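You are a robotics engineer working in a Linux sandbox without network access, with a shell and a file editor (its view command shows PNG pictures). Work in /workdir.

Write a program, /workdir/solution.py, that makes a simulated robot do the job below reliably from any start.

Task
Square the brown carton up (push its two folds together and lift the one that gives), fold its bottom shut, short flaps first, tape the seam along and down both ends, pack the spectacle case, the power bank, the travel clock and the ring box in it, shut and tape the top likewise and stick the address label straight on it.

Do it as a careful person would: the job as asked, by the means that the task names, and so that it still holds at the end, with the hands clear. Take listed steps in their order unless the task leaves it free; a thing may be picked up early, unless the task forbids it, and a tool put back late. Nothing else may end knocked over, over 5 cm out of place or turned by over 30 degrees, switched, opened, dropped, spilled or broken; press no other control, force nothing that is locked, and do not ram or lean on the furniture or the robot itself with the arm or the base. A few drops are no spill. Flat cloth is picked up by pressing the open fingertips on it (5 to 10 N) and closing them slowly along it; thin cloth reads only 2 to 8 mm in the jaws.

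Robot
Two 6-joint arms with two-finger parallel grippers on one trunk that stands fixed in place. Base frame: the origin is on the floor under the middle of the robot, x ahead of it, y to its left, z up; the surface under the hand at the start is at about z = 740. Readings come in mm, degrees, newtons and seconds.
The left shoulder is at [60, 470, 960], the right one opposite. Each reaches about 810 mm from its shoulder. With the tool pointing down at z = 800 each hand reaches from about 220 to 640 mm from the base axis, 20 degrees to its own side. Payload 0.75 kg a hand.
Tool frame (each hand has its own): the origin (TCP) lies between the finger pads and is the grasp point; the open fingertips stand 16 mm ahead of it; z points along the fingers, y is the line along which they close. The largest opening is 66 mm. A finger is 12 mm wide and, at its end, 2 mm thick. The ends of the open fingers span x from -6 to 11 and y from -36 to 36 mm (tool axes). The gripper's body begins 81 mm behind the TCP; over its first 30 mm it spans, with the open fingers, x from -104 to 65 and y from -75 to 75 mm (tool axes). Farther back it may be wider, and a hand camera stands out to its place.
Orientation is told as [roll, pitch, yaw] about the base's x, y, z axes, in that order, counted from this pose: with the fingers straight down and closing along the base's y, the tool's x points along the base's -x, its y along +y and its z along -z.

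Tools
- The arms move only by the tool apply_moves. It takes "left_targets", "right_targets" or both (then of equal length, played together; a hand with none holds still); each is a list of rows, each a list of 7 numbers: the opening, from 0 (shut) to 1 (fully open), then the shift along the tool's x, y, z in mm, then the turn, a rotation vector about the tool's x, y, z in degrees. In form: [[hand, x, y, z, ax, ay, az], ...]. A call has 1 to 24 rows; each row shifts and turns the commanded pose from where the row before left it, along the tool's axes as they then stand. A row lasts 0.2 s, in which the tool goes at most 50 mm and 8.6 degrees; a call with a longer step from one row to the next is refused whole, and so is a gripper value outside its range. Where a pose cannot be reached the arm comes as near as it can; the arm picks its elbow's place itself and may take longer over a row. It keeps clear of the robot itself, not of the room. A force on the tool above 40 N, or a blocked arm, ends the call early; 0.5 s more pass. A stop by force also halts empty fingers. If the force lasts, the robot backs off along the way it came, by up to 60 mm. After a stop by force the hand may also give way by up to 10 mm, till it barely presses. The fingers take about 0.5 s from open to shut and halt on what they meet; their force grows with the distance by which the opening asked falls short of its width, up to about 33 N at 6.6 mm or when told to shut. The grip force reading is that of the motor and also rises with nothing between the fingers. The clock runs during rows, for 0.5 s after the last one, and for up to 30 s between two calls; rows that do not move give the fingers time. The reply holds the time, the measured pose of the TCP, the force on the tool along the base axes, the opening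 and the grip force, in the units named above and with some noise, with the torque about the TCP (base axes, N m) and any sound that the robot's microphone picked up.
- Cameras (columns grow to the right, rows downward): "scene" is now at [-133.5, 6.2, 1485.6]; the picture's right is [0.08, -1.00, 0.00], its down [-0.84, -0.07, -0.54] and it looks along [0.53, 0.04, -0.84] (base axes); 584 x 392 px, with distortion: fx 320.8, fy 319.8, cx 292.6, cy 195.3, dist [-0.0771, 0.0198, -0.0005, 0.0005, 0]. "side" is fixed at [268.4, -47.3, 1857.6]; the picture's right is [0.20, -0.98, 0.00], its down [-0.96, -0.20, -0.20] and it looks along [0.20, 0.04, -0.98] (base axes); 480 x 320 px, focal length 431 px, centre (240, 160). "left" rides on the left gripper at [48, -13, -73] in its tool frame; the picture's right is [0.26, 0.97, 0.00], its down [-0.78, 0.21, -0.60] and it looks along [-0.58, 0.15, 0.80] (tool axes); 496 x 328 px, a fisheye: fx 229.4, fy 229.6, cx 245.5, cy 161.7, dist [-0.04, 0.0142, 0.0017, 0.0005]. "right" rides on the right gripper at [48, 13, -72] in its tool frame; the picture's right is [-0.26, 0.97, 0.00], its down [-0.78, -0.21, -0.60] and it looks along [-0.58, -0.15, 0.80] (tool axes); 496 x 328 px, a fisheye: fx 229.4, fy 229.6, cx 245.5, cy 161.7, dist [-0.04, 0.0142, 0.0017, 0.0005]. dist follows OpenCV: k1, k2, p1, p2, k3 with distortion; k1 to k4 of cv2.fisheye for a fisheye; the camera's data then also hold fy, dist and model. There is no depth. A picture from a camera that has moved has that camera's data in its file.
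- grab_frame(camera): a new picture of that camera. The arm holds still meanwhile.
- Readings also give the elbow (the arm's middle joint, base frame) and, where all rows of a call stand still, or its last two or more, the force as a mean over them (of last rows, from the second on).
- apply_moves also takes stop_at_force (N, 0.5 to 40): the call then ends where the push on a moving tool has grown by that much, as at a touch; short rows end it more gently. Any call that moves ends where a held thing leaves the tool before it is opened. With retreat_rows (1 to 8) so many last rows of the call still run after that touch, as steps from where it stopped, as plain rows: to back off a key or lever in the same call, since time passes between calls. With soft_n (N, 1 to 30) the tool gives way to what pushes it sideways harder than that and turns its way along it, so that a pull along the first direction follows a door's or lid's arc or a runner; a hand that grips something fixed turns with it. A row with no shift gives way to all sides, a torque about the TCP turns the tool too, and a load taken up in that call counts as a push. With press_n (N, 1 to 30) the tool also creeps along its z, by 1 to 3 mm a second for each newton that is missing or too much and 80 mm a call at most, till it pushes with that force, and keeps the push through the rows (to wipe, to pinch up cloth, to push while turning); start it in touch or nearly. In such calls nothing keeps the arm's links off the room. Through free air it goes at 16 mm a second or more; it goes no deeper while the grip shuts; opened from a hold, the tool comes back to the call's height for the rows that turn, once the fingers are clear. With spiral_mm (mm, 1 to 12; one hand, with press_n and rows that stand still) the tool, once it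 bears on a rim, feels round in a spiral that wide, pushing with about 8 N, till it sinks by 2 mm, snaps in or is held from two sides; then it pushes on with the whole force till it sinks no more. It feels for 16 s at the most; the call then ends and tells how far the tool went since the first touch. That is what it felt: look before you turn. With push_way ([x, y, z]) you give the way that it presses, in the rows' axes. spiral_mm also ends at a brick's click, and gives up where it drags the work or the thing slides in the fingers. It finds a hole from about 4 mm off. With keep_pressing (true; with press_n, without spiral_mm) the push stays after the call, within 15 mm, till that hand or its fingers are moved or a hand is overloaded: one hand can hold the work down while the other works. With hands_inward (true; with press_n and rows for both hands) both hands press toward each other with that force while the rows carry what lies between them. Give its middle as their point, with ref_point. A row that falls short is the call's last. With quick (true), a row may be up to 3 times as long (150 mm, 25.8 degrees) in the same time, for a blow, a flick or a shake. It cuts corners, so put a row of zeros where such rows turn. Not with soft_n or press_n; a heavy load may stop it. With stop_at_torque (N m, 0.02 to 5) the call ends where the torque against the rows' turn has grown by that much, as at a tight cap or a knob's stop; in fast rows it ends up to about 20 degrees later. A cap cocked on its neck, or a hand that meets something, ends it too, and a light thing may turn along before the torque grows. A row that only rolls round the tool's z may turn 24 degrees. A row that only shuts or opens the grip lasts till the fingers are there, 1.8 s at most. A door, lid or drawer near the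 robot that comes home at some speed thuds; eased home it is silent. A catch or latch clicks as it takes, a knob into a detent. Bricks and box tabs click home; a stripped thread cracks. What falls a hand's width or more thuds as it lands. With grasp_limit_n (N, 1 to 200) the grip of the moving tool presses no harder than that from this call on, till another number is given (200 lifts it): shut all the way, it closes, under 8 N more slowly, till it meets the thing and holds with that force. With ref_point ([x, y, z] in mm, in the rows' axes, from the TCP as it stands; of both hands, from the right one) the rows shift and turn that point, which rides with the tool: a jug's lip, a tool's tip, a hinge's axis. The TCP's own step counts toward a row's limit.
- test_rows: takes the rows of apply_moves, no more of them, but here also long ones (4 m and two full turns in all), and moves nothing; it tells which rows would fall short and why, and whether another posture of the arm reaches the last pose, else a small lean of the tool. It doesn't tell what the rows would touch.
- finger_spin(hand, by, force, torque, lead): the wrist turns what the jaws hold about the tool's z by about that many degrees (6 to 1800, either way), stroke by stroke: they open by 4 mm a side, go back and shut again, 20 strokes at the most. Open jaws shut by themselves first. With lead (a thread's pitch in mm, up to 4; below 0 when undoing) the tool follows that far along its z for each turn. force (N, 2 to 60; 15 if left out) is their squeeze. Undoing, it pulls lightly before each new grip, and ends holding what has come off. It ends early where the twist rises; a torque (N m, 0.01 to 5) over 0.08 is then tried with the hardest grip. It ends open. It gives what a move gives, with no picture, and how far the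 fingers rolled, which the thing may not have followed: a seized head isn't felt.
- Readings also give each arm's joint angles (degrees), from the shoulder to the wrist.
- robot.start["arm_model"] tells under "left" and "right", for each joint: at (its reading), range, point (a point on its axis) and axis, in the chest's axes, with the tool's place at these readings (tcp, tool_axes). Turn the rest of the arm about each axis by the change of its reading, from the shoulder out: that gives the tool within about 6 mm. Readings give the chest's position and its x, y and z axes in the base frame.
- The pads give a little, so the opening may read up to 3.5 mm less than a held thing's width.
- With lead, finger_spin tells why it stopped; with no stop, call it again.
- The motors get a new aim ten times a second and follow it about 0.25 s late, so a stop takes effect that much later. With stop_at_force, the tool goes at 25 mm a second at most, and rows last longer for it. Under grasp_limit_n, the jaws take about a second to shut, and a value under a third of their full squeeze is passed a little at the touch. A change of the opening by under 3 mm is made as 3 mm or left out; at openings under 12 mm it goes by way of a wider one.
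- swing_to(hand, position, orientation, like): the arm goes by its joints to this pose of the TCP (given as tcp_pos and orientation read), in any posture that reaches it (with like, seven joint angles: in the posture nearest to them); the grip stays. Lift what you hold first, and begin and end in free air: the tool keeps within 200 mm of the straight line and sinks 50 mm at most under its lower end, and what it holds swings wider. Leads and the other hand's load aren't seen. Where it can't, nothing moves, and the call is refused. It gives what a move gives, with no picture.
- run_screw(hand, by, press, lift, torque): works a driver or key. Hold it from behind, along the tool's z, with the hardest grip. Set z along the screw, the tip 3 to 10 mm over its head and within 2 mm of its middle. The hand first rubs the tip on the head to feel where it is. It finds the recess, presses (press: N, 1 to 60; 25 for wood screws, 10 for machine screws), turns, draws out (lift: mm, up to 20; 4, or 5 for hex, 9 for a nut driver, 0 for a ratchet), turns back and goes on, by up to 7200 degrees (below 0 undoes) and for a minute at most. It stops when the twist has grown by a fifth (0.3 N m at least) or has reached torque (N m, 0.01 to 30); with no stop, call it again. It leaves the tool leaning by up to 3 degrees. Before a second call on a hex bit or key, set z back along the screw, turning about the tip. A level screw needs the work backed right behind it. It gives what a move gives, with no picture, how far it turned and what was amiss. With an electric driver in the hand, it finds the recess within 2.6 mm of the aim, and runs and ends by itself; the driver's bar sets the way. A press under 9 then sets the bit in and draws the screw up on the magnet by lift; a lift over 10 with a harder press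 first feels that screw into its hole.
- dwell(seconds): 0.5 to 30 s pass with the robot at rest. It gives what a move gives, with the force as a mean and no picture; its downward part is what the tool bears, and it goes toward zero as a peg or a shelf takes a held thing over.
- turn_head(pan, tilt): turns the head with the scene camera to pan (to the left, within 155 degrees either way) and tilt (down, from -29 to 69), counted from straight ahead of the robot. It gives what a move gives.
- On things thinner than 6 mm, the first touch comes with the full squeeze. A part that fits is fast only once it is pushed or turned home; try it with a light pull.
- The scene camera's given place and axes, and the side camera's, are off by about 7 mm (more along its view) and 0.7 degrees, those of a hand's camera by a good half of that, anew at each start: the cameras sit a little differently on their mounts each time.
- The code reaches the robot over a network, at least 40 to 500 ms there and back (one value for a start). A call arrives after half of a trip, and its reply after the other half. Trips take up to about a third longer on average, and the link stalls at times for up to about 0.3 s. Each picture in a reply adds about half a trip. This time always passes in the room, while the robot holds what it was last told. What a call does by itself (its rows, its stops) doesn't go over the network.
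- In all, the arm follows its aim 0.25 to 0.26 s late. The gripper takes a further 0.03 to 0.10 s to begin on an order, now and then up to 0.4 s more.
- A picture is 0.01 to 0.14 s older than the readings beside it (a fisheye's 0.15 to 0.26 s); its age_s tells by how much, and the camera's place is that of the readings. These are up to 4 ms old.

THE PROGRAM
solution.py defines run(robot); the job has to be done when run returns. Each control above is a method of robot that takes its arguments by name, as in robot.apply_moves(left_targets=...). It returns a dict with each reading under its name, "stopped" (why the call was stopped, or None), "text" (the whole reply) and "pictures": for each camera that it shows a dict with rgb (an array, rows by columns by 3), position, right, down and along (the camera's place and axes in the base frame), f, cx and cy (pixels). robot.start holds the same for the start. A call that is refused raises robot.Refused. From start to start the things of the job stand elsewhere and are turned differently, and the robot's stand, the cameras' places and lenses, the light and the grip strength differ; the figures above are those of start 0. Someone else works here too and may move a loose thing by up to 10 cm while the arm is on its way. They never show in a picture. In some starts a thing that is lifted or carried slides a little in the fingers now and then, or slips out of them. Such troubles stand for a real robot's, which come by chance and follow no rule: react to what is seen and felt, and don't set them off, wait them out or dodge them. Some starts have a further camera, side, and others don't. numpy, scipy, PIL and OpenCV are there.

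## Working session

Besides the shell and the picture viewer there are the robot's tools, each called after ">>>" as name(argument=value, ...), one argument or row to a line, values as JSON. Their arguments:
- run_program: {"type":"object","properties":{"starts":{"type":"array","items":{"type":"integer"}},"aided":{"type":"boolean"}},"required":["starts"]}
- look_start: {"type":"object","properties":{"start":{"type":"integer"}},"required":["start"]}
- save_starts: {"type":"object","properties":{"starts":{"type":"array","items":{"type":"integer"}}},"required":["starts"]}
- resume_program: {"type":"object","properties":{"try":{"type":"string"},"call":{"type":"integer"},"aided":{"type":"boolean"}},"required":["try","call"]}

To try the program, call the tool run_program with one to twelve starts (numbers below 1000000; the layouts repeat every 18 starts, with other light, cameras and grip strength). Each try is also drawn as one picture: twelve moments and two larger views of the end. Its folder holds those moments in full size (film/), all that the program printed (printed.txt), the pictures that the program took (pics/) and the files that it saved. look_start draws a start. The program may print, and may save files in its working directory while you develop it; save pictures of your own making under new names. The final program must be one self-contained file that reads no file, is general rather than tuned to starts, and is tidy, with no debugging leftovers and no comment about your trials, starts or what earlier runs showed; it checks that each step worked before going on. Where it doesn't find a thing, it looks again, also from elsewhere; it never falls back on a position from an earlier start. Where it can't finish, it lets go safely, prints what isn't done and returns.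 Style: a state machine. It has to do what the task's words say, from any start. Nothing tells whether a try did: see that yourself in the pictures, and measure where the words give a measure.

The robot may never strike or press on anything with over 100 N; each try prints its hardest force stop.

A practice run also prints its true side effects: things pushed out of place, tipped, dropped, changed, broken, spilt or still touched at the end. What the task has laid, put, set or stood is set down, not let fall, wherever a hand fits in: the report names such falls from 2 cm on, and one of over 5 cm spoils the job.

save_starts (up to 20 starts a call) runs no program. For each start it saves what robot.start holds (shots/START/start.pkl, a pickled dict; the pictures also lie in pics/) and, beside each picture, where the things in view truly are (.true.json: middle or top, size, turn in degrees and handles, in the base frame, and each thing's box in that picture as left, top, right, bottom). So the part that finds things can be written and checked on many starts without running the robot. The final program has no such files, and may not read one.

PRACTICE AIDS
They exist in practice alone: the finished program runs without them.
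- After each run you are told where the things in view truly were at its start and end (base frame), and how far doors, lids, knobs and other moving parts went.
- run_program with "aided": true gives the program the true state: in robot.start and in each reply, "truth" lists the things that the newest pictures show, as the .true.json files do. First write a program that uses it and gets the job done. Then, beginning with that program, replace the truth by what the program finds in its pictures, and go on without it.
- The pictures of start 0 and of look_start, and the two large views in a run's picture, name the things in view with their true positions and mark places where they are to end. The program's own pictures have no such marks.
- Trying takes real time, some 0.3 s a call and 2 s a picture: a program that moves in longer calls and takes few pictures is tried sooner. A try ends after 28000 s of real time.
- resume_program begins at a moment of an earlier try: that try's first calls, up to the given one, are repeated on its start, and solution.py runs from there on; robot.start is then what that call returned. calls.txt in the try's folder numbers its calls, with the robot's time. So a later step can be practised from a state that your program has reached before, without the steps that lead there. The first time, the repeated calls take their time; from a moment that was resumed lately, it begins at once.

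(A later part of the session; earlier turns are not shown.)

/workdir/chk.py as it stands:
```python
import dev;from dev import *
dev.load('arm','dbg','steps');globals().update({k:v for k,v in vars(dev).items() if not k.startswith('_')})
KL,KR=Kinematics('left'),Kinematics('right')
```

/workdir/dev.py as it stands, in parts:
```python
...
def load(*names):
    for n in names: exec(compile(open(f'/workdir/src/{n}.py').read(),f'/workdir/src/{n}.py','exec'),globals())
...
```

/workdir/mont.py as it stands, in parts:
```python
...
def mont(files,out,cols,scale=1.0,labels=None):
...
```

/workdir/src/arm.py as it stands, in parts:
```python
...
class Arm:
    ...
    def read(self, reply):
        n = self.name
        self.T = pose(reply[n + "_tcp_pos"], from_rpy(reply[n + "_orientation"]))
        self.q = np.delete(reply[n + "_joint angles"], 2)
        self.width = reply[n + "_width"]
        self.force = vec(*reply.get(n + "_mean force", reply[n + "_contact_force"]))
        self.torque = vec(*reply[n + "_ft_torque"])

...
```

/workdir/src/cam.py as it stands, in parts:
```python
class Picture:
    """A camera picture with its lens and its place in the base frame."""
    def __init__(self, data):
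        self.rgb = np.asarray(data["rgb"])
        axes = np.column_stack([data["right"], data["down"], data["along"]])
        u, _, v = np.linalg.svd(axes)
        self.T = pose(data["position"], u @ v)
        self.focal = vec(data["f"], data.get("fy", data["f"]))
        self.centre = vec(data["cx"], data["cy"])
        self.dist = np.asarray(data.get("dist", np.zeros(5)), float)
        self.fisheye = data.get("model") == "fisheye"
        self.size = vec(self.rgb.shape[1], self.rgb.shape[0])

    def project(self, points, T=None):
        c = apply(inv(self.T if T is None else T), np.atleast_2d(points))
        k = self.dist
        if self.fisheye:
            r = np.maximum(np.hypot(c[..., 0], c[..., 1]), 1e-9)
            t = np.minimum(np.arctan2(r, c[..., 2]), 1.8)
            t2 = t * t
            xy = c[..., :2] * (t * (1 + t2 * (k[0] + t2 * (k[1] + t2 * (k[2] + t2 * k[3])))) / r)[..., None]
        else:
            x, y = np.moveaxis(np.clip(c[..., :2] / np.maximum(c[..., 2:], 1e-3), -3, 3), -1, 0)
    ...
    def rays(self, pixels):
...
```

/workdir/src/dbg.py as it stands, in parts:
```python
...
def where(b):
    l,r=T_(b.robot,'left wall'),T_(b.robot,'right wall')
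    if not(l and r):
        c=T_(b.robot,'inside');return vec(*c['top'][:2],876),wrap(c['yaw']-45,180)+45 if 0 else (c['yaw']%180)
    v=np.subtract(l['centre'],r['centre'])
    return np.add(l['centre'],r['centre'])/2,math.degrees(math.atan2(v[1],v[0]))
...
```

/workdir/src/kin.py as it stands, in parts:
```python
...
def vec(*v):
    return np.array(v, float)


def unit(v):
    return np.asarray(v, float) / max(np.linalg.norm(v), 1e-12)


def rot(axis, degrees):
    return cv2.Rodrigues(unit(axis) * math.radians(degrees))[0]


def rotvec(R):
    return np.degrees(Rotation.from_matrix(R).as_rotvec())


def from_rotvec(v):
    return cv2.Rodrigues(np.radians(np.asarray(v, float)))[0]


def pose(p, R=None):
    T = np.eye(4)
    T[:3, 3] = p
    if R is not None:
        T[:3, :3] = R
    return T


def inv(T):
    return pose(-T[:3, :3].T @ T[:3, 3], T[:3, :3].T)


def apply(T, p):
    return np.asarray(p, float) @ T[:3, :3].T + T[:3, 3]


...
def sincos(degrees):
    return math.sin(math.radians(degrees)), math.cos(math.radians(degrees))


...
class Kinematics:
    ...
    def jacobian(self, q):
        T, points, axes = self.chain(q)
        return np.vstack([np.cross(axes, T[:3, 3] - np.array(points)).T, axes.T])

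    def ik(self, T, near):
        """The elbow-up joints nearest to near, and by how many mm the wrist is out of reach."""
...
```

>>> run_program(
  starts=[10,3,16],
  aided=true,
)

```text
start 10: the program ran to its end; ended at 403 s after 229 calls; force stops 0; side effects: none; picture: runs/054_start10/film.png
truly, at the start (base frame, mm): brown carton middle [445.0, 45.0, 742.0], turned -90.0 degrees; spectacle case middle [487.0, 369.0, 757.0], turned -67.0 degrees; brown carton inside top [400.0, 45.0, 828.0], turned -90.0 degrees; power bank middle [599.0, 281.0, 751.0], turned -61.0 degrees; travel clock middle [296.0, 381.0, 753.0], turned -83.0 degrees; ring box middle [384.0, 406.0, 757.0], turned -53.0 degrees; address label middle [605.0, -410.0, 815.0], turned -90.0 degrees; brown carton front bottom flap middle [351.0, 45.0, 742.0], turned to 0.0 degrees (shut 90.0, open 0.0); brown carton back bottom flap middle [351.0, -125.0, 752.0], turned to 0.0 degrees (shut 90.0, open 0.0); brown carton left bottom flap middle [355.0, 80.0, 749.0], turned to 0.0 degrees (shut 90.0, open 0.0); brown carton left wall middle [445.0, 80.0, 749.0], turned to 2.0 degrees (shut 90.0, open 0.0); brown carton back wall middle [445.0, -125.0, 752.0], turned to 178.0 degrees (shut 90.0, open 0.0); brown carton front top flap middle [539.0, 45.0, 742.0], turned to 0.0 degrees (shut 90.0, open 0.0); brown carton left top flap middle [535.0, 80.0, 749.0], turned to 0.0 degrees (shut 90.0, open 0.0); brown carton back top flap middle [539.0, -125.0, 752.0], turned to 0.0 degrees (shut 90.0, open 0.0); red tape gun middle [411.0, -396.0, 769.0], turned 45.0 degrees
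truly, at the end (base frame, mm): spectacle case middle [487.0, 369.0, 757.0], turned -67.0 degrees; brown carton inside top [400.0, 45.0, 828.0], turned -90.0 degrees; power bank middle [599.0, 281.0, 751.0], turned -61.0 degrees; travel clock middle [296.0, 381.0, 753.0], turned -83.0 degrees; ring box middle [384.0, 406.0, 757.0], turned -53.0 degrees; address label middle [605.0, -410.0, 815.0], turned -90.0 degrees
truly, parts that move: brown carton front bottom flap turns from 90 (shut) to 0 (open) degrees: 0 at the start, 0 to 0 on the way, 0 at the end; brown carton back bottom flap turns from 90 (shut) to 0 (open) degrees: 0 at the start, 0 to 0 on the way, 0 at the end; brown carton left bottom flap turns from 90 (shut) to 0 (open) degrees: 0 at the start, 0 to 0 on the way, 0 at the end; brown carton left wall turns from 90 (shut) to 0 (open) degrees: 2 at the start, 2 to 2 on the way, 2 at the end; brown carton back wall turns from 90 (shut) to 0 (open) degrees: 178 at the start, 178 to 178 on the way, 178 at the end; brown carton front top flap turns from 90 (shut) to 0 (open) degrees: 0 at the start, 0 to 0 on the way, 0 at the end; brown carton left top flap turns from 90 (shut) to 0 (open) degrees: 0 at the start, 0 to 0 on the way, 0 at the end; brown carton back top flap turns from 90 (shut) to 0 (open) degrees: 0 at the start, 0 to 0 on the way, 0 at the end
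{'name': 'brown carton', 'centre': [445.0, 45.0, 742.0], 'size': [240.0, 101.0, 4.0], 'yaw': -90.0, 'tilt': 0, 'foot_top_z': [740.0, 743.0]}
POSTURE left [ 34.5   9.5 108.   27.3  57.9 -43. ] [ 29.    6.5 113.8  59.3  59.8 -39.7]

start 3: the program crashed; ended at 0 s after 0 calls; force stops 0; side effects: none; picture: runs/054_start3/film.png
truly, at the start (base frame, mm): spectacle case middle [449.0, 235.0, 757.0], turned 16.0 degrees; brown carton inside top [455.0, 16.0, 828.0], turned -94.0 degrees; power bank middle [585.0, 333.0, 751.0], turned -65.0 degrees; travel clock middle [317.0, 258.0, 753.0], turned 83.0 degrees; ring box middle [486.0, 355.0, 757.0], turned -104.0 degrees; address label middle [644.0, -387.0, 815.0], turned -86.0 degrees; brown carton back bottom flap middle [395.0, -150.0, 752.0], turned to 0.0 degrees (shut 90.0, open 0.0); brown carton back wall middle [489.0, -156.0, 752.0], turned to 178.0 degrees (shut 90.0, open 0.0); brown carton front bottom flap middle [406.0, 19.0, 742.0], turned to 0.0 degrees (shut 90.0, open 0.0); brown carton left bottom flap middle [412.0, 54.0, 749.0], turned to 0.0 degrees (shut 90.0, open 0.0); brown carton left wall middle [502.0, 48.0, 749.0], turned to 2.0 degrees (shut 90.0, open 0.0); brown carton back top flap middle [582.0, -163.0, 752.0], turned to 0.0 degrees (shut 90.0, open 0.0); red tape gun middle [399.0, -410.0, 769.0], turned 44.0 degrees; brown carton left top flap middle [592.0, 42.0, 749.0], turned to 0.0 degrees (shut 90.0, open 0.0); brown carton front top flap middle [593.0, 7.0, 742.0], turned to 0.0 degrees (shut 90.0, open 0.0)
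truly, at the end (base frame, mm): spectacle case middle [449.0, 235.0, 757.0], turned 16.0 degrees; brown carton inside top [455.0, 16.0, 828.0], turned -94.0 degrees; power bank middle [585.0, 333.0, 751.0], turned -65.0 degrees; travel clock middle [317.0, 258.0, 753.0], turned 83.0 degrees; ring box middle [486.0, 355.0, 757.0], turned -104.0 degrees; address label middle [644.0, -387.0, 815.0], turned -86.0 degrees; brown carton back bottom flap middle [395.0, -150.0, 752.0], turned to 0.0 degrees (shut 90.0, open 0.0); brown carton back wall middle [489.0, -156.0, 752.0], turned to 178.0 degrees (shut 90.0, open 0.0); brown carton front bottom flap middle [406.0, 19.0, 742.0], turned to 0.0 degrees (shut 90.0, open 0.0); brown carton left bottom flap middle [412.0, 54.0, 749.0], turned to 0.0 degrees (shut 90.0, open 0.0); brown carton left wall middle [502.0, 48.0, 749.0], turned to 2.0 degrees (shut 90.0, open 0.0); brown carton back top flap middle [582.0, -163.0, 752.0], turned to 0.0 degrees (shut 90.0, open 0.0); red tape gun middle [399.0, -410.0, 769.0], turned 44.0 degrees; brown carton left top flap middle [592.0, 42.0, 749.0], turned to 0.0 degrees (shut 90.0, open 0.0); brown carton front top flap middle [593.0, 7.0, 742.0], turned to 0.0 degrees (shut 90.0, open 0.0)
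truly, parts that move: brown carton back bottom flap turns from 90 (shut) to 0 (open) degrees: 0 at the start, 0 to 0 on the way, 0 at the end; brown carton back wall turns from 90 (shut) to 0 (open) degrees: 178 at the start, 178 to 178 on the way, 178 at the end; brown carton front bottom flap turns from 90 (shut) to 0 (open) degrees: 0 at the start, 0 to 0 on the way, 0 at the end; brown carton left bottom flap turns from 90 (shut) to 0 (open) degrees: 0 at the start, 0 to 0 on the way, 0 at the end; brown carton left wall turns from 90 (shut) to 0 (open) degrees: 2 at the start, 2 to 2 on the way, 2 at the end; brown carton back top flap turns from 90 (shut) to 0 (open) degrees: 0 at the start, 0 to 0 on the way, 0 at the end; brown carton left top flap turns from 90 (shut) to 0 (open) degrees: 0 at the start, 0 to 0 on the way, 0 at the end; brown carton front top flap turns from 90 (shut) to 0 (open) degrees: 0 at the start, 0 to 0 on the way, 0 at the end
None
Traceback (most recent call last):
  File "solution.py", line 613, in run
    F=pose(c['centre'],rot(Z,c['yaw']));mid=apply(F,(85,0,8))
           ~^^^^^^^^^^
TypeError: 'NoneType' object is not subscriptable

start 16: the program ran to its end; ended at 477 s after 229 calls; force stops 0; side effects: none; picture: runs/054_start16/film.png
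truly, at the start (base frame, mm): brown carton middle [358.0, 44.0, 742.0], turned -73.0 degrees; spectacle case middle [378.0, 264.0, 757.0], turned -9.0 degrees; brown carton inside top [316.0, 31.0, 828.0], turned -73.0 degrees; power bank middle [550.0, 306.0, 751.0], turned -95.0 degrees; travel clock middle [504.0, 435.0, 753.0], turned 115.0 degrees; ring box middle [411.0, 352.0, 757.0], turned -120.0 degrees; address label middle [659.0, -383.0, 815.0], turned -85.0 degrees; brown carton front bottom flap middle [268.0, 17.0, 742.0], turned to 0.0 degrees (shut 90.0, open 0.0); brown carton left bottom flap middle [262.0, 52.0, 749.0], turned to 0.0 degrees (shut 90.0, open 0.0); brown carton left wall middle [348.0, 78.0, 749.0], turned to 2.0 degrees (shut 90.0, open 0.0); brown carton back bottom flap middle [317.0, -146.0, 752.0], turned to 0.0 degrees (shut 90.0, open 0.0); brown carton back wall middle [407.0, -119.0, 752.0], turned to 178.0 degrees (shut 90.0, open 0.0); brown carton left top flap middle [434.0, 104.0, 749.0], turned to 0.0 degrees (shut 90.0, open 0.0); brown carton front top flap middle [448.0, 71.0, 742.0], turned to 0.0 degrees (shut 90.0, open 0.0); brown carton back top flap middle [497.0, -92.0, 752.0], turned to 0.0 degrees (shut 90.0, open 0.0)
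truly, at the end (base frame, mm): spectacle case middle [378.0, 264.0, 757.0], turned -9.0 degrees; brown carton inside top [316.0, 31.0, 828.0], turned -73.0 degrees; power bank middle [550.0, 306.0, 751.0], turned -95.0 degrees; travel clock middle [504.0, 435.0, 753.0], turned 115.0 degrees; ring box middle [411.0, 352.0, 757.0], turned -120.0 degrees; address label middle [659.0, -383.0, 815.0], turned -85.0 degrees
truly, parts that move: brown carton front bottom flap turns from 90 (shut) to 0 (open) degrees: 0 at the start, 0 to 0 on the way, 0 at the end; brown carton left bottom flap turns from 90 (shut) to 0 (open) degrees: 0 at the start, 0 to 0 on the way, 0 at the end; brown carton left wall turns from 90 (shut) to 0 (open) degrees: 2 at the start, 2 to 2 on the way, 2 at the end; brown carton back bottom flap turns from 90 (shut) to 0 (open) degrees: 0 at the start, 0 to 0 on the way, 0 at the end; brown carton back wall turns from 90 (shut) to 0 (open) degrees: 178 at the start, 178 to 178 on the way, 178 at the end; brown carton left top flap turns from 90 (shut) to 0 (open) degrees: 0 at the start, 0 to 0 on the way, 0 at the end; brown carton front top flap turns from 90 (shut) to 0 (open) degrees: 0 at the start, 0 to 0 on the way, 0 at the end; brown carton back top flap turns from 90 (shut) to 0 (open) degrees: 0 at the start, 0 to 0 on the way, 0 at the end
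{'name': 'brown carton', 'centre': [358.0, 44.0, 742.0], 'size': [240.0, 101.0, 4.0], 'yaw': -73.0, 'tilt': 0, 'foot_top_z': [740.0, 743.0]}
```

```bash
cd /workdir && cat > an1.py <<'E'
from chk import *
np.set_printoptions(precision=2)
for run in('054_start10','054_start16'):
  D=pickle.load(open(f'runs/{run}/cal.pkl','rb'))['log']
  for n,K in(('left',KL),('right',KR)):
    E=[d for d in D if d['arm']==n]
    print(run,n)
    for a,c in zip(E[::2],E[1::2]):
        qa=K.ik(a['T'],a['q'])[0];qc=K.ik(c['T'],c['q'])[0];qq=K.ik(a['cmd'],a['q'])[0]
        ea,ec=qq-qa,qq-qc
        J=K.jacobian(qq)[2]
        print(qq.round().astype(int),'mid',(ea+ec)/2,'half',(ea-ec)/2*a['sg'],'Jz',J[1:3].round())
E
python3 an1.py
```

```text
054_start10 left
[ 78  17  99 -69  62 -66] mid [ 0.05 -1.14 -0.42 -0.33  0.07  0.07] half [0.19 1.15 0.55 0.16 0.26 0.34] Jz [-470. -324.]
[  59    9  117 -113   26  -46] mid [ 0.09 -1.13 -0.29 -0.25  0.24  0.11] half [ 0.11  0.92  0.41 -0.15  0.28 -0.08] Jz [-516. -409.]
[ 29  12 117  59  60 -40] mid [-0.1  -1.13 -0.14  0.39  0.04 -0.18] half [0.09 0.76 0.4  0.14 0.2  0.13] Jz [-374. -253.]
[ 51  48  37  -7 107 -13] mid [-0.02 -1.37 -0.92  0.07  0.45 -0.1 ] half [ 0.14  1.23  0.45 -0.01  0.22  0.4 ] Jz [-519. -256.]
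[27 34 84 68 73 17] mid [-0.04 -1.53 -0.25  0.3   0.05 -0.01] half [0.19 1.07 0.31 0.14 0.25 0.12] Jz [-503. -287.]
[ 23  19 107  92  45  87] mid [-0.17 -1.21 -0.53 -0.06  0.35  0.38] half [ 0.09  0.92  0.22  0.33  0.04 -0.08] Jz [-513. -360.]
[69 26 76  3 49 92] mid [-0.04 -1.37 -0.57  0.01 -0.03  0.1 ] half [ 0.21  1.01  0.41  0.24  0.39 -0.01] Jz [-576. -391.]
[32 35 69 57 59 95] mid [-0.01 -1.52 -0.5   0.29  0.08  0.15] half [0.21 1.22 0.16 0.04 0.3  0.06] Jz [-592. -372.]
[ 48  23  75  24  49 125] mid [ 0.01 -1.55 -0.45  0.12  0.04  0.06] half [ 0.16  0.98  0.31  0.16 -0.02  0.21] Jz [-582. -410.]
[ 37  15  91  41  32 129] mid [-0.06 -1.33 -0.53  0.17  0.2   0.1 ] half [0.14 1.05 0.53 0.13 0.43 0.27] Jz [-564. -431.]
[ 48  40  41  21  67 131] mid [ 0.03 -1.56 -0.63  0.2  -0.03  0.13] half [0.18 1.36 0.65 0.09 0.42 0.27] Jz [-638. -401.]
[ 65  20  87  -3  39 133] mid [ 0.01 -1.25 -0.71  0.24  0.14 -0.47] half [0.2  0.89 0.45 0.08 0.08 0.05] Jz [-557. -399.]
054_start10 right
[ 73  42  63 132 -69  15] mid [ 0.01 -1.68 -0.29 -0.33  0.03 -0.04] half [ 0.21  1.3   0.06 -0.06  0.34 -0.25] Jz [-573. -327.]
[  37   40   59    3   72 -139] mid [ 0.03 -1.37 -0.61  0.12  0.23 -0.05] half [ 0.09  1.13  0.53  0.06  0.07 -0.01] Jz [-568. -331.]
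[  60   13   97  -46   41 -129] mid [-0.02 -1.28 -0.41 -0.11 -0.07 -0.22] half [0.15 1.18 0.28 0.06 0.25 0.1 ] Jz [-516. -391.]
[  60   27   86  -59   42 -117] mid [-0.02 -1.45 -0.37 -0.3  -0.01 -0.02] half [0.17 1.13 0.4  0.28 0.05 0.14] Jz [-575. -385.]
[  28    2  121   10   29 -101] mid [ 0.11 -1.05 -0.29 -0.16 -0.21  0.31] half [ 0.07  1.02  0.52 -0.21  0.14 -0.34] Jz [-420. -352.]
[ 74  35  68 -57  90 -67] mid [-0.04 -1.2  -0.83 -0.32  0.22 -0.24] half [0.15 1.29 0.43 0.21 0.15 0.41] Jz [-488. -266.]
[ 54   4 116 -25  50 -33] mid [ 0.16 -0.84 -0.5  -0.25  0.09  0.14] half [0.22 0.83 0.23 0.08 0.05 0.13] Jz [-382. -304.]
[ 22  20  91  33  83 -26] mid [ 0.21 -1.16 -0.74  0.01  0.27  0.37] half [0.14 1.08 0.43 0.23 0.14 0.32] Jz [-404. -248.]
[ 14  42  68  44 106 -21] mid [-0.02 -1.75 -0.24  0.23  0.12 -0.05] half [0.1  1.08 0.42 0.22 0.13 0.23] Jz [-426. -181.]
[23 34 71 57 85 51] mid [ 0.11 -1.54 -0.35  0.25 -0.12  0.16] half [0.15 1.27 0.52 0.16 0.32 0.14] Jz [-496. -280.]
[54 32 65 11 75 88] mid [ 0.02 -1.22 -0.99  0.14  0.49  0.03] half [0.19 1.27 0.3  0.03 0.15 0.3 ] Jz [-535. -326.]
[ 30  31  67  41  62 124] mid [ 0.07 -1.45 -0.69  0.09  0.12  0.25] half [0.15 1.22 0.32 0.27 0.4  0.08] Jz [-579. -374.]
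054_start16 left
[ 39   3 144 157  45  31] mid [-0.05 -1.07 -0.3  -0.3  -0.11  0.33] half [-0.04  0.68  0.27 -0.26  0.25  0.27] Jz [-427. -352.]
[ 77  22  87 140 -42 -11] mid [ 0.02 -1.29 -0.58 -0.09 -0.13 -0.14] half [0.13 1.05 0.34 0.26 0.06 0.27] Jz [-560. -391.]
[ 62  21  87 163 -38  19] mid [ 0.08 -1.44 -0.37 -0.34  0.19  0.19] half [ 0.15  1.04  0.15 -0.08  0.21 -0.02] Jz [-561. -397.]
[ 66  24  67 149 -65  46] mid [-0.03 -1.3  -0.68  0.01 -0.08 -0.02] half [0.12 1.2  0.14 0.14 0.25 0.17] Jz [-557. -382.]
[ 66  34  69 136 -59  65] mid [ 0.03 -1.44 -0.53 -0.27 -0.05  0.02] half [0.06 1.13 0.38 0.38 0.16 0.31] Jz [-582. -364.]
[ 62  36  62 158 -75  92] mid [-0.01 -1.51 -0.37  0.01  0.08 -0.04] half [0.15 1.08 0.22 0.11 0.17 0.13] Jz [-547. -323.]
[ 70  22  86 127 -57  93] mid [-0.01 -1.16 -0.65 -0.08 -0.09 -0.2 ] half [0.09 1.07 0.29 0.16 0.13 0.12] Jz [-526. -360.]
[ 61   1 136  28 -29 153] mid [-0.05 -0.8  -0.4  -0.34 -0.24  0.23] half [ 0.    0.78  0.37  0.67 -0.08 -0.37] Jz [-453. -388.]
[26 36 83 61 89  7] mid [-0.02 -1.52 -0.19  0.3  -0.09  0.03] half [0.14 1.2  0.39 0.13 0.27 0.28] Jz [-446. -221.]
[ 66  46  44  -8 100  20] mid [ 0.02 -1.7  -0.13 -0.24 -0.05  0.05] half [0.22 1.31 0.47 0.14 0.15 0.48] Jz [-520. -261.]
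[ 49   3 113  82  29  47] mid [-0.02 -1.09 -0.44  0.11 -0.03  0.13] half [ 0.04  0.85  0.23 -0.14  0.28  0.05] Jz [-495. -419.]
[50 39 43 29 79 96] mid [-0.11 -1.13 -1.28  0.3   0.54  0.24] half [0.09 1.12 0.23 0.01 0.12 0.08] Jz [-594. -359.]
054_start16 right
[  38   31   74    5   66 -108] mid [-0.1  -1.41 -0.4   0.18 -0.1  -0.14] half [0.18 1.19 0.29 0.29 0.15 0.08] Jz [-526. -321.]
[ 72  27  63 -43  92 -94] mid [-0.03 -1.3  -0.49 -0.28  0.05 -0.15] half [0.08 1.14 0.28 0.01 0.24 0.22] Jz [-479. -291.]
[ 19  38  63  16  95 -78] mid [-0.01 -1.53 -0.22  0.21  0.01 -0.23] half [0.13 1.14 0.43 0.14 0.2  0.23] Jz [-469. -236.]
[ 60  38  51 -23  95 -55] mid [ 0.01 -1.61 -0.5  -0.24  0.14 -0.11] half [0.11 1.2  0.18 0.02 0.15 0.23] Jz [-516. -284.]
[ 63  33  72 -34  85 -48] mid [ 0.03 -1.56 -0.27 -0.24  0.15 -0.01] half [0.05 1.15 0.41 0.21 0.24 0.02] Jz [-479. -267.]
[  5  29 106  64  92 -15] mid [ 0.08 -1.13 -0.46  0.07  0.3  -0.06] half [0.11 1.01 0.46 0.25 0.23 0.21] Jz [-343. -147.]
[ 26  34  69  39 101 -11] mid [-0.02 -1.25 -0.64  0.31  0.39 -0.14] half [0.16 1.07 0.43 0.17 0.22 0.21] Jz [-437. -221.]
[ 64  -5 132 -14  34  11] mid [-0.04 -0.79 -0.41  0.22  0.   -0.46] half [0.22 0.78 0.29 0.31 0.34 0.33] Jz [-339. -306.]
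[ 46 -17 137  75  23  23] mid [-0.06 -0.74 -0.44  0.06  0.31 -0.23] half [-0.    0.83  0.58 -0.27  0.39  0.38] Jz [-379. -408.]
[ 77  25  75 -13  98  33] mid [ 0.04 -1.47 -0.09 -0.26 -0.05 -0.  ] half [0.07 0.86 0.77 0.1  0.62 0.21] Jz [-413. -232.]
[26 44 60 56 86 92] mid [ 0.03 -1.56 -0.55  0.23  0.15 -0.1 ] half [ 0.11  1.13  0.16  0.15  0.14 -0.07] Jz [-529. -278.]
[ 56  12  98  10  40 109] mid [-0.07 -1.3  -0.21  0.2  -0.26 -0.35] half [ 0.12  0.95  0.36 -0.01  0.17  0.03] Jz [-506. -384.]
```

```bash
cd /workdir && python3 - <<'E'
from chk import *
D=pickle.load(open('runs/054_start10/cal.pkl','rb'))
for t in D['truth']: print(t)
print(D['log'][1]['pic'].keys())
ims=[d['pic']['rgb'][:,:,::-1] for d in D['log'][1::4]]
mont([np.ascontiguousarray(i) for i in ims],'v/m.png',4,0.95)
E
```

```text
{'name': 'brown carton', 'centre': [445.0, 45.0, 742.0], 'size': [240.0, 101.0, 4.0], 'yaw': -90.0, 'tilt': 0, 'foot_top_z': [740.0, 743.0]}
{'name': 'spectacle case', 'centre': [487.0, 369.0, 757.0], 'size': [145.0, 54.0, 34.0], 'yaw': -67.0, 'tilt': 0, 'foot_top_z': [740.0, 774.0]}
{'name': 'brown carton inside', 'top': [400.0, 45.0, 828.0], 'size': [228.0, 158.0], 'yaw': -90.0}
{'name': 'power bank', 'centre': [599.0, 281.0, 751.0], 'size': [92.0, 44.0, 22.0], 'yaw': -61.0, 'tilt': 0, 'foot_top_z': [740.0, 762.0]}
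{'name': 'travel clock', 'centre': [296.0, 381.0, 753.0], 'size': [55.0, 55.0, 26.0], 'yaw': -83.0, 'tilt': 0, 'foot_top_z': [740.0, 766.0]}
{'name': 'ring box', 'centre': [384.0, 406.0, 757.0], 'size': [50.0, 50.0, 34.0], 'yaw': -53.0, 'tilt': 0, 'foot_top_z': [740.0, 774.0]}
{'name': 'address label', 'centre': [605.0, -410.0, 815.0], 'size': [76.0, 114.0, 0.0], 'yaw': -90.0, 'tilt': 0, 'foot_top_z': [814.0, 816.0]}
{'name': 'brown carton front bottom flap', 'centre': [351.0, 45.0, 742.0], 'handles': [[316.0, 84.0, 742.0]], 'moves': 'turns', 'axis': [0.0, 1.0, 0.0], 'pivot': [394.0, 45.0, 742.0], 'now': 0.0, 'shut_open': [90.0, 0.0]}
{'name': 'brown carton back bottom flap', 'centre': [351.0, -125.0, 752.0], 'handles': [[316.0, -164.0, 752.0]], 'moves': 'turns', 'axis': [0.0, -1.0, 0.0], 'pivot': [394.0, -125.0, 752.0], 'now': 0.0, 'shut_open': [90.0, 0.0]}
{'name': 'brown carton left bottom flap', 'centre': [355.0, 80.0, 749.0], 'handles': [[320.0, 53.0, 750.0]], 'moves': 'turns', 'axis': [0.0, -1.0, 0.03], 'pivot': [398.0, 80.0, 749.0], 'now': 0.0, 'shut_open': [90.0, 0.0]}
{'name': 'brown carton left wall', 'centre': [445.0, 80.0, 749.0], 'moves': 'turns', 'axis': [-1.0, 0.0, 0.0], 'pivot': [445.0, -5.0, 750.0], 'now': 2.0, 'shut_open': [90.0, 0.0]}
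{'name': 'brown carton back wall', 'centre': [445.0, -125.0, 752.0], 'moves': 'turns', 'axis': [-1.0, 0.0, 0.0], 'pivot': [445.0, -245.0, 750.0], 'now': 178.0, 'shut_open': [90.0, 0.0]}
{'name': 'brown carton front top flap', 'centre': [539.0, 45.0, 742.0], 'handles': [[574.0, 45.0, 742.0]], 'moves': 'turns', 'axis': [0.0, -1.0, 0.0], 'pivot': [496.0, 45.0, 742.0], 'now': 0.0, 'shut_open': [90.0, 0.0]}
{'name': 'brown carton left top flap', 'centre': [535.0, 80.0, 749.0], 'handles': [[570.0, 80.0, 749.0]], 'moves': 'turns', 'axis': [0.0, 1.0, -0.03], 'pivot': [492.0, 80.0, 749.0], 'now': 0.0, 'shut_open': [90.0, 0.0]}
{'name': 'brown carton back top flap', 'centre': [539.0, -125.0, 752.0], 'handles': [[574.0, -125.0, 752.0]], 'moves': 'turns', 'axis': [0.0, 1.0, 0.0], 'pivot': [496.0, -125.0, 752.0], 'now': 0.0, 'shut_open': [90.0, 0.0]}
{'name': 'red tape gun', 'centre': [411.0, -396.0, 769.0], 'size': [307.0, 125.0, 58.0], 'yaw': 45.0, 'tilt': 0, 'foot_top_z': [740.0, 798.0], 'handles': [[357.0, -474.0, 769.0]]}
dict_keys(['position', 'right', 'down', 'along', 'f', 'cx', 'cy', 'fy', 'dist', 'model', 'age_s', 'rgb'])
```

View /workdir/v/m.png

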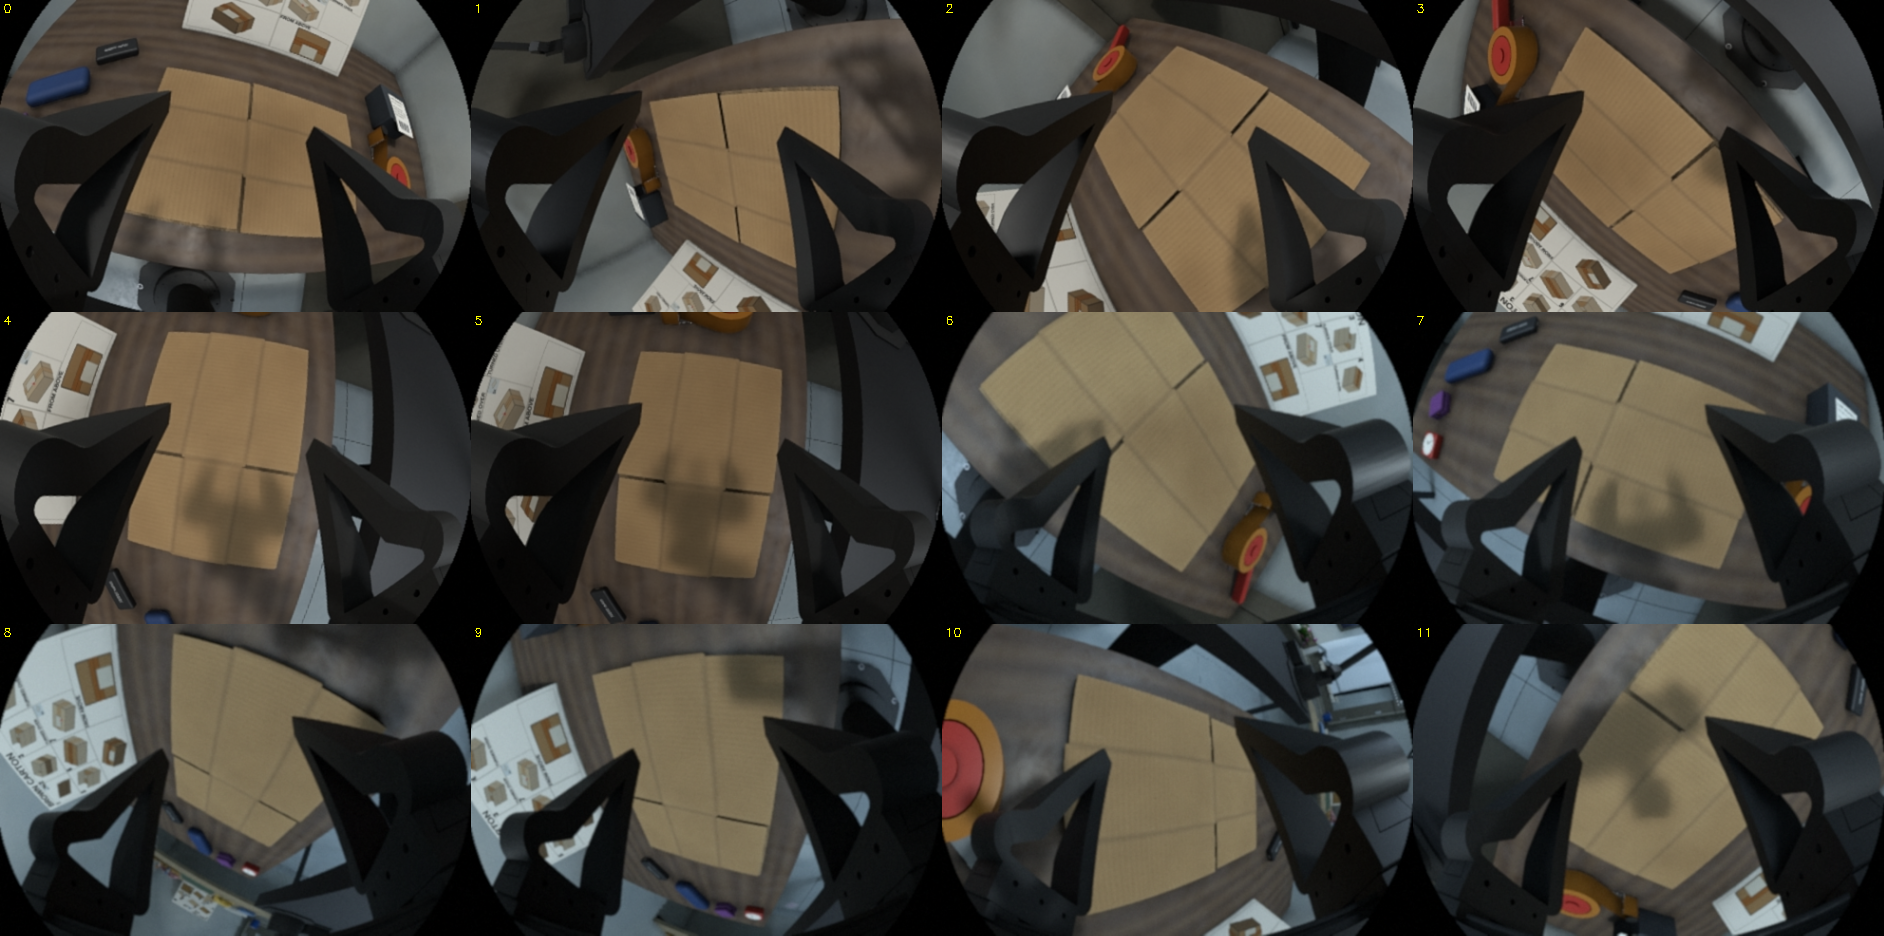

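```bash
cd /workdir && cat > src/see.py <<'E'
CORNERS = np.array([(x, y, z) for x in (-1, 1) for y in (-1, 1) for z in (-1, 1)], float)
EDGES = [(k, np.insert(vec(a, b), k, 0)) for k in range(3) for a in (-1, 1) for b in (-1, 1)]


def carton_plates(shear=90.0, bottom=(0, 0, 0, 0), top=(0, 0, 0, 0)):
    """The carton as boxes: x along the seam, z toward its top; flaps go front, left, back, right."""
    sn, cs = sincos(shear)
    slant = vec(-cs, sn, 0) * 85
    folds = [-120 * X - slant, 120 * X - slant, 120 * X + slant, -120 * X + slant]
    plates = []
    for i in range(4):
        a, b = folds[i], folds[(i + 1) % 4]
        along, length, height = unit(b - a), np.linalg.norm(b - a) / 2, 47.0 if i % 2 else 50.5
        wall = pose((a + b) / 2 + 2 * np.cross(along, Z), np.column_stack([along, np.cross(Z, along), Z]))
        plates.append((wall, vec(length, 2, height)))
        for end, angle in ((-1, bottom[i]), (1, top[i])):
            hinge = wall @ pose(end * height * Z, rot(X, -end * angle))
            plates.append((hinge @ pose(end * 43 * Z), vec(length - FLAP_INSET[i % 2], 2, 42.5)))
    return plates


FLAP_INSET = (1.0, 4.0)


def placed(T, boxes):
    return [(T @ F, half) for F, half in boxes]


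def depth(boxes, eye, rays):
    """How far each ray goes to the nearest of the boxes."""
    F = np.array([b[0] for b in boxes])
    half = np.array([b[1] for b in boxes])[:, None]
    origin = np.einsum("bi,bij->bj", eye - F[:, :3, 3], F[:, :3, :3])[:, None]
    d = rays @ F[:, :3, :3]
    d = 1 / np.where(np.abs(d) < 1e-9, 1e-9, d)
    near = (-origin * d - half * np.abs(d)).max(2)
    far = (-origin * d + half * np.abs(d)).min(2)
    return np.where((near <= far) & (far > 0), near, np.inf).min(0)


def outline(picture, boxes, spacing=7.0):
    """Points of the boxes' outline: each one's box, place in that box, pixel and outward normal."""
    eye = picture.T[:3, 3]
    owner, local, world, ahead, middle = [], [], [], [], []
    for i, (F, half) in enumerate(boxes):
        view = apply(inv(F), eye)
        for k, corner in EDGES:
            if np.delete(corner * view > half, k).sum() != 1:
                continue
            count = int(2 * half[k] * picture.focal[0] / np.linalg.norm(view - corner * half) / spacing)
            p = corner * half + np.outer((np.arange(count) + 0.5) * 2 / max(count, 1) - 1, np.eye(3)[k] * half)
            owner += [i] * count
            local.append(p)
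            world.append(apply(F, p))
            ahead.append(world[-1] + F[:3, k])
            middle.append(apply(F, p * np.eye(3)[k]))
    local, world, ahead, middle = map(np.vstack, (local, world, ahead, middle))
    pixel = picture.project(world)
    normal = (picture.project(ahead) - pixel)[:, ::-1] * (1, -1)
    normal /= np.maximum(np.linalg.norm(normal, axis=1), 1e-9)[:, None]
    inward = picture.project(world + 0.05 * (middle - world)) - pixel
    normal *= -np.sign((normal * inward).sum(1))[:, None]
    keep = picture.shows(pixel) & (world[:, 2] > 738)
    for out in (0.15, 2.5):
        keep &= np.isinf(depth(boxes, eye, picture.rays(pixel + out * normal)))
    return np.array(owner)[keep], local[keep], pixel[keep], normal[keep]


def sample(image, pixels):
    pixels = pixels.astype(np.float32)
    return cv2.remap(image, pixels[..., 0], pixels[..., 1], cv2.INTER_LINEAR, borderMode=cv2.BORDER_REPLICATE)


def find_edges(picture, likeness, pixel, normal, reach):
    """Along each normal, where the thing's colour ends, and how clearly."""
    steps = np.arange(-reach - 5, reach + 5.01, 0.5)
    line = pixel[:, None] + steps[:, None] * normal[:, None]
    beside = (normal[:, ::-1] * (1, -1))[:, None]
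    like, colour = (sum(sample(image, line + s * beside) for s in (-2, -1, 0, 1, 2)) / 5
                    for image in (likeness, picture.rgb.astype(np.float32)))
    kernel = np.r_[np.linspace(0.5, 1, 8), 0, -np.linspace(1, 0.5, 8)]
    step = cv2.filter2D(like, -1, kernel[None] / kernel[:8].sum()) * (np.abs(steps) <= reach)
    step *= cv2.erode(sample(picture.clear, line), np.ones((1, 11))) > 0.5
    best = (step * (1 - 0.3 * (steps / (reach + 1)) ** 2)).argmax(1).clip(10, len(steps) - 11)
    rows = np.arange(len(pixel))[:, None]
    near = colour[rows, best[:, None] + np.arange(-6, 7)]
    contrast = near[:, :2].mean(1) - near[:, -2:].mean(1)
    share = ((near - near[:, -2:].mean(1)[:, None]) @ contrast[..., None])[..., 0]
    share = np.clip(share / np.maximum((contrast ** 2).sum(1), 1)[:, None], -0.1, 1.1)
    return steps[best] + (share.sum(1) - 6.5) * 0.5, step[rows[:, 0], best]


def card_likeness(picture):
    """How much each pixel looks like the brown card rather than the table, from 0 to 1."""
    c = np.log(cv2.GaussianBlur(picture.rgb.astype(np.float32), (0, 0), 0.8) + 6)
    return c[..., 1] - c[..., 2]
E
python3 - <<'E'
s=open('/workdir/src/cam.py').read()
s=s.replace("""        self.size = vec(self.rgb.shape[1], self.rgb.shape[0])
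""","""        self.size = vec(self.rgb.shape[1], self.rgb.shape[0])
        self.clear = np.zeros(self.rgb.shape[:2], np.float32)
        self.clear[2:-2, 2:-2] = 1
        if self.fisheye:
            v, u = np.indices(self.clear.shape)
            self.clear[np.hypot(u - self.centre[0], v - self.centre[1]) > 0.485 * self.size[0]] = 0

    def shows(self, pixels):
        u, v = np.round(np.clip(pixels, 0, self.size - 1)).astype(int).T
        return self.clear[v, u] > 0
""")
open('/workdir/src/cam.py','w').write(s)
E
sed -i "s/dev.load('arm','dbg','steps')/dev.load('see','arm','dbg','steps')/" chk.py
python3 - <<'E'
from chk import *
ims=[]
for run in('054_start10','054_start16'):
  D=pickle.load(open(f'runs/{run}/cal.pkl','rb'))
  for i in(0,3,29):
    P=Picture(D['log'][i]['pic']);y=card_likeness(P)
    ims.append(cv2.applyColorMap(np.clip((y+.2)*255/.9,0,255).astype('uint8'),cv2.COLORMAP_TURBO))
mont(ims,'v/m.png',3,1)
E
```

```text
(no output)
```

View /workdir/v/m.png

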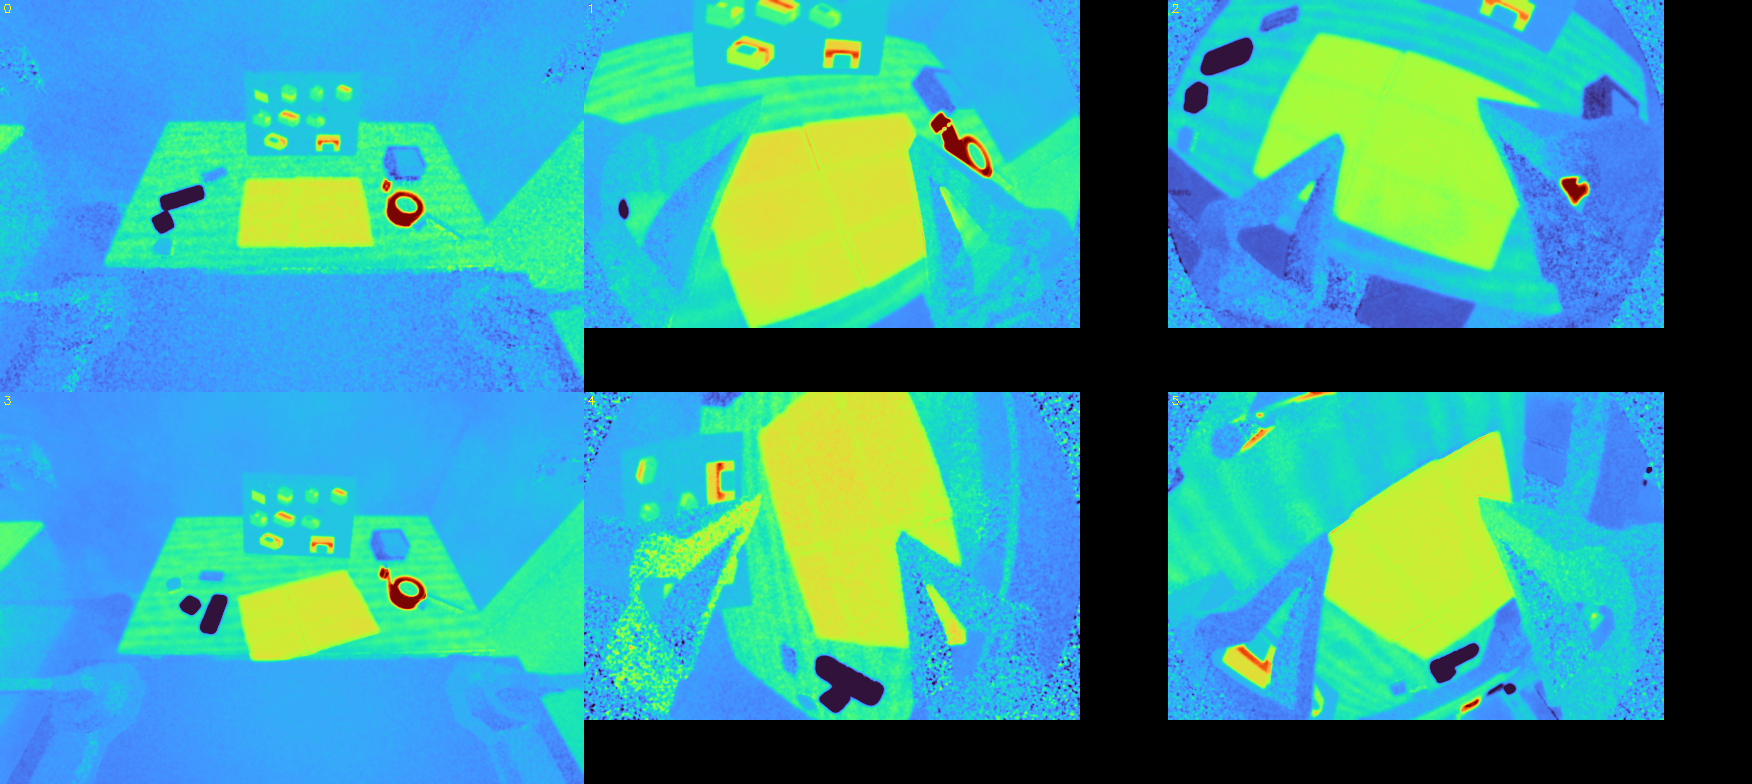

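```bash
cd /workdir && python3 - <<'E'
s=open('/workdir/src/see.py').read()
s=s[:s.index('def card_likeness')]
s+='''def yellowness(picture):
    c = np.log(cv2.GaussianBlur(picture.rgb.astype(np.float32), (0, 0), 0.7) + 6)
    return c[..., 1] - c[..., 2]


def finger_points(width, side):
    y = width / 2
    return vec(*[(x, side * (y + out), z) for z, xs, outs in (
        (16, (-6, 6), (0, 2)), (-50, (-30, 26), (0, 30)), (-72, (-30, 26), (0, 34))) for x in xs for out in outs])


def hide(picture, points, margin=3):
    """Marks the hull of these points as showing nothing of use."""
    points = np.vstack([points, (points[:, None] + points[None]).reshape(-1, 3) / 2])
    points = points[apply(inv(picture.T), points)[:, 2] > 5]
    if len(points) > 2:
        hull = cv2.convexHull(np.round(picture.project(points)).clip(-3000, 3000).astype(np.int32))
        cv2.fillConvexPoly(picture.clear, hull, 0)
        cv2.polylines(picture.clear, [hull], True, 0, 2 * margin + 1)
'''
open('/workdir/src/see.py','w').write(s)
E
cat > an2.py <<'E'
from chk import *
def fitcam(P,boxes,show=None):
    y=yellowness(P);T0=P.T.copy()
    inside=P.project(np.array([apply(F,(a*h[0]*.6,0,c*h[2]*.6)) for F,h in boxes for a in(-1,0,1) for c in(-1,1)]))
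    inside=inside[P.shows(inside)]
    lvl=np.percentile(sample(y,inside[None])[0],65)
    like=np.clip((y-lvl+.19)/.16,0,1)
    for reach,sc in((30,6),(20,4),(10,2),(5,1),(3,.5),(3,.5)):
        o,loc,px,n=outline(P,boxes);W=np.array([apply(boxes[i][0],l) for i,l in zip(o,loc)])
        d,w=find_edges(P,like,px,n,reach);k=w>.35
        f=lambda x:((P.project(W[k],P.T@pose(x[:3],from_rotvec(x[3:])))-px[k])*n[k]).sum(1)-d[k]
        r=least_squares(lambda x:np.r_[f(x),x[:3]/100,x[3:]/20],np.zeros(6),loss='cauchy',f_scale=sc,x_scale=[5,5,5,1,1,1]);P.T=P.T@pose(r.x[:3],from_rotvec(r.x[3:]))
    e=f(r.x)
    if show is not None:
        im=cv2.resize((P.rgb[:,:,::-1]*(.6+.4*P.clear[...,None])).astype('uint8'),None,fx=2,fy=2,interpolation=cv2.INTER_CUBIC)
        for p,nn,dd,ee in zip(px[k],n[k],d[k],e):
            a=(p+nn*dd+.5)*2-.5;cv2.line(im,tuple(a.round().astype(int)),tuple((a+nn*ee*20).round().astype(int)),(0,0,255));cv2.circle(im,tuple(a.round().astype(int)),1,(0,255,0))
        show.append(im)
    return dict(W=W[k],px=px[k]+n[k]*d[k,None],n=n[k],e=e,T=P.T.copy(),T0=T0)
def flat(c):
    F=pose(c['centre'],rot(Z,c['yaw']))
    return F@pose((85*math.cos(math.radians(2)),0,2+85*math.sin(math.radians(2))),np.column_stack([-X,Z,Y]))
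if __name__=='__main__':
  ims=[]
  for run in sys.argv[1:]:
    D=pickle.load(open(f'runs/{run}/cal.pkl','rb'))
    boxes=placed(flat(D['truth'][0]),carton_plates(2))
    for i,d in enumerate(D['log']):
        P=Picture(d['pic'])
        if d['arm']!='scene':
            for s in(-1,1): hide(P,apply(d['T'],finger_points(66,s)),6)
        d['fit']=r=fitcam(P,boxes,ims if i in(0,3,29) else None)
        E=inv(r['T0'])@r['T']
        if i%8<3: print(d['arm'],len(r['e']),np.median(abs(r['e'])).round(2),(r['T']-r['T0'])[:3,3].round(1),rotvec(E[:3,:3]))
        d['pic']['rgb']=d['pic']['rgb']
    pickle.dump(D,open(f'runs/{run}/fit.pkl','wb'))
  mont(ims[:4],'v/m.png',2,.9)
E
time python3 an2.py 054_start10 054_start16
```

```text
scene 55 0.25 [-13.2  -3.3   4.1] [ 0.5  0.  -0.2]
left 59 0.11 [46.7  6.4 23.4] [-5.7 -5.9 -1.4]
left 68 0.1 [31.7  1.9 14.8] [-3.5 -6.  -1. ]
left 77 0.16 [ 3.7  7.1 -1.8] [ 1.9 -3.4  2. ]
left 88 0.15 [15.7  5.7  3.8] [ 3.2 -1.6  0.9]
left 94 0.15 [15.9  5.4  3.9] [ 3.1 -1.6  0.9]
left 60 0.16 [2.8 2.5 2.8] [ 0.7 -0.   3.1]
left 73 0.19 [ 6.4 -3.5 -2.6] [-1.7  0.3  3.1]
left 80 0.2 [ 7.6 -0.9 -3.1] [-1.5  0.6  3. ]
left 76 0.13 [13.7  0.8 -2.6] [-2.   1.6  2.3]
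right 77 0.14 [ 2.9 -6.7 10.5] [-1.1 -2.3  0.1]
right 77 0.14 [ 1.1 -5.1  9.4] [-1.1 -1.9  0.1]
right 75 0.09 [ 6.4 -8.4  4.3] [-2.  -2.5  0.8]
right 87 0.23 [-4.6 -8.8  1.2] [-0.9 -1.8  1.1]
right 87 0.19 [-4.4 -9.2  0.8] [-1.  -1.8  1.1]
right 77 0.19 [-32.2  -0.1 -12.2] [-5.9 -0.9 -2.7]
right 81 0.1 [-3.5 -3.8  6.5] [-1.7 -0.3  0.2]
right 86 0.12 [-3.8 -4.1  6.3] [-1.7 -0.2  0.1]
right 80 0.12 [10.6 -2.1  5.3] [-0.3 -1.6  0.8]
scene 58 0.17 [-2.5 -7.4 -5.5] [-0.  -0.6  0.1]
left 64 0.24 [-13.6  -0.9  -1.9] [-1.6 -2.5  1.6]
left 68 0.24 [-12.3  -0.4  -1.6] [-1.7 -2.4  1.4]
left 79 0.21 [-1.4 -1.8  1.2] [-1.1 -3.   0.3]
left 74 0.22 [-13.   -1.5   2.6] [ 1.2 -3.3  0.5]
left 86 0.24 [-9.8 -1.8  2.7] [ 0.7 -3.3  0.6]
left 65 0.21 [-10.   -0.2   3. ] [ 1.6 -1.7  1.8]
left 80 0.14 [-36.7  -8.1   6.2] [-7.1 -1.2  4.5]
left 79 0.16 [-42.6  -9.1   5.7] [-7.7 -1.4  5.1]
left 73 0.15 [ 3.2 -0.2 -0.1] [ 0.3 -1.8  0.3]
right 77 0.12 [-1.2 -0.2 -5.8] [ 1.7  2.  -1.1]
right 74 0.12 [-1.2 -0.5 -5.5] [ 1.6  1.9 -1.2]
right 67 0.16 [ 3.3 -8.5 -2.5] [ 0.8 -0.  -2.2]
right 71 0.16 [ 3.2 -4.8 -2.8] [ 1.  -0.5 -2.1]
right 87 0.23 [ 3.7 -1.6 -2.6] [ 1.2 -0.2 -2.4]
right 85 0.26 [  1.9  -8.7 -13.5] [-1.4  1.7 -4. ]
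right 79 0.2 [-6.7 10.5 -5.5] [-1.3  0.7 -3.1]
right 79 0.22 [-6.2 11.  -5.4] [-1.4  0.6 -3.1]
right 63 0.14 [  1.9  -1.9 -10. ] [-1.4  2.1 -2.1]
real	0m10.653s
user	0m10.154s
sys	0m0.303s
```

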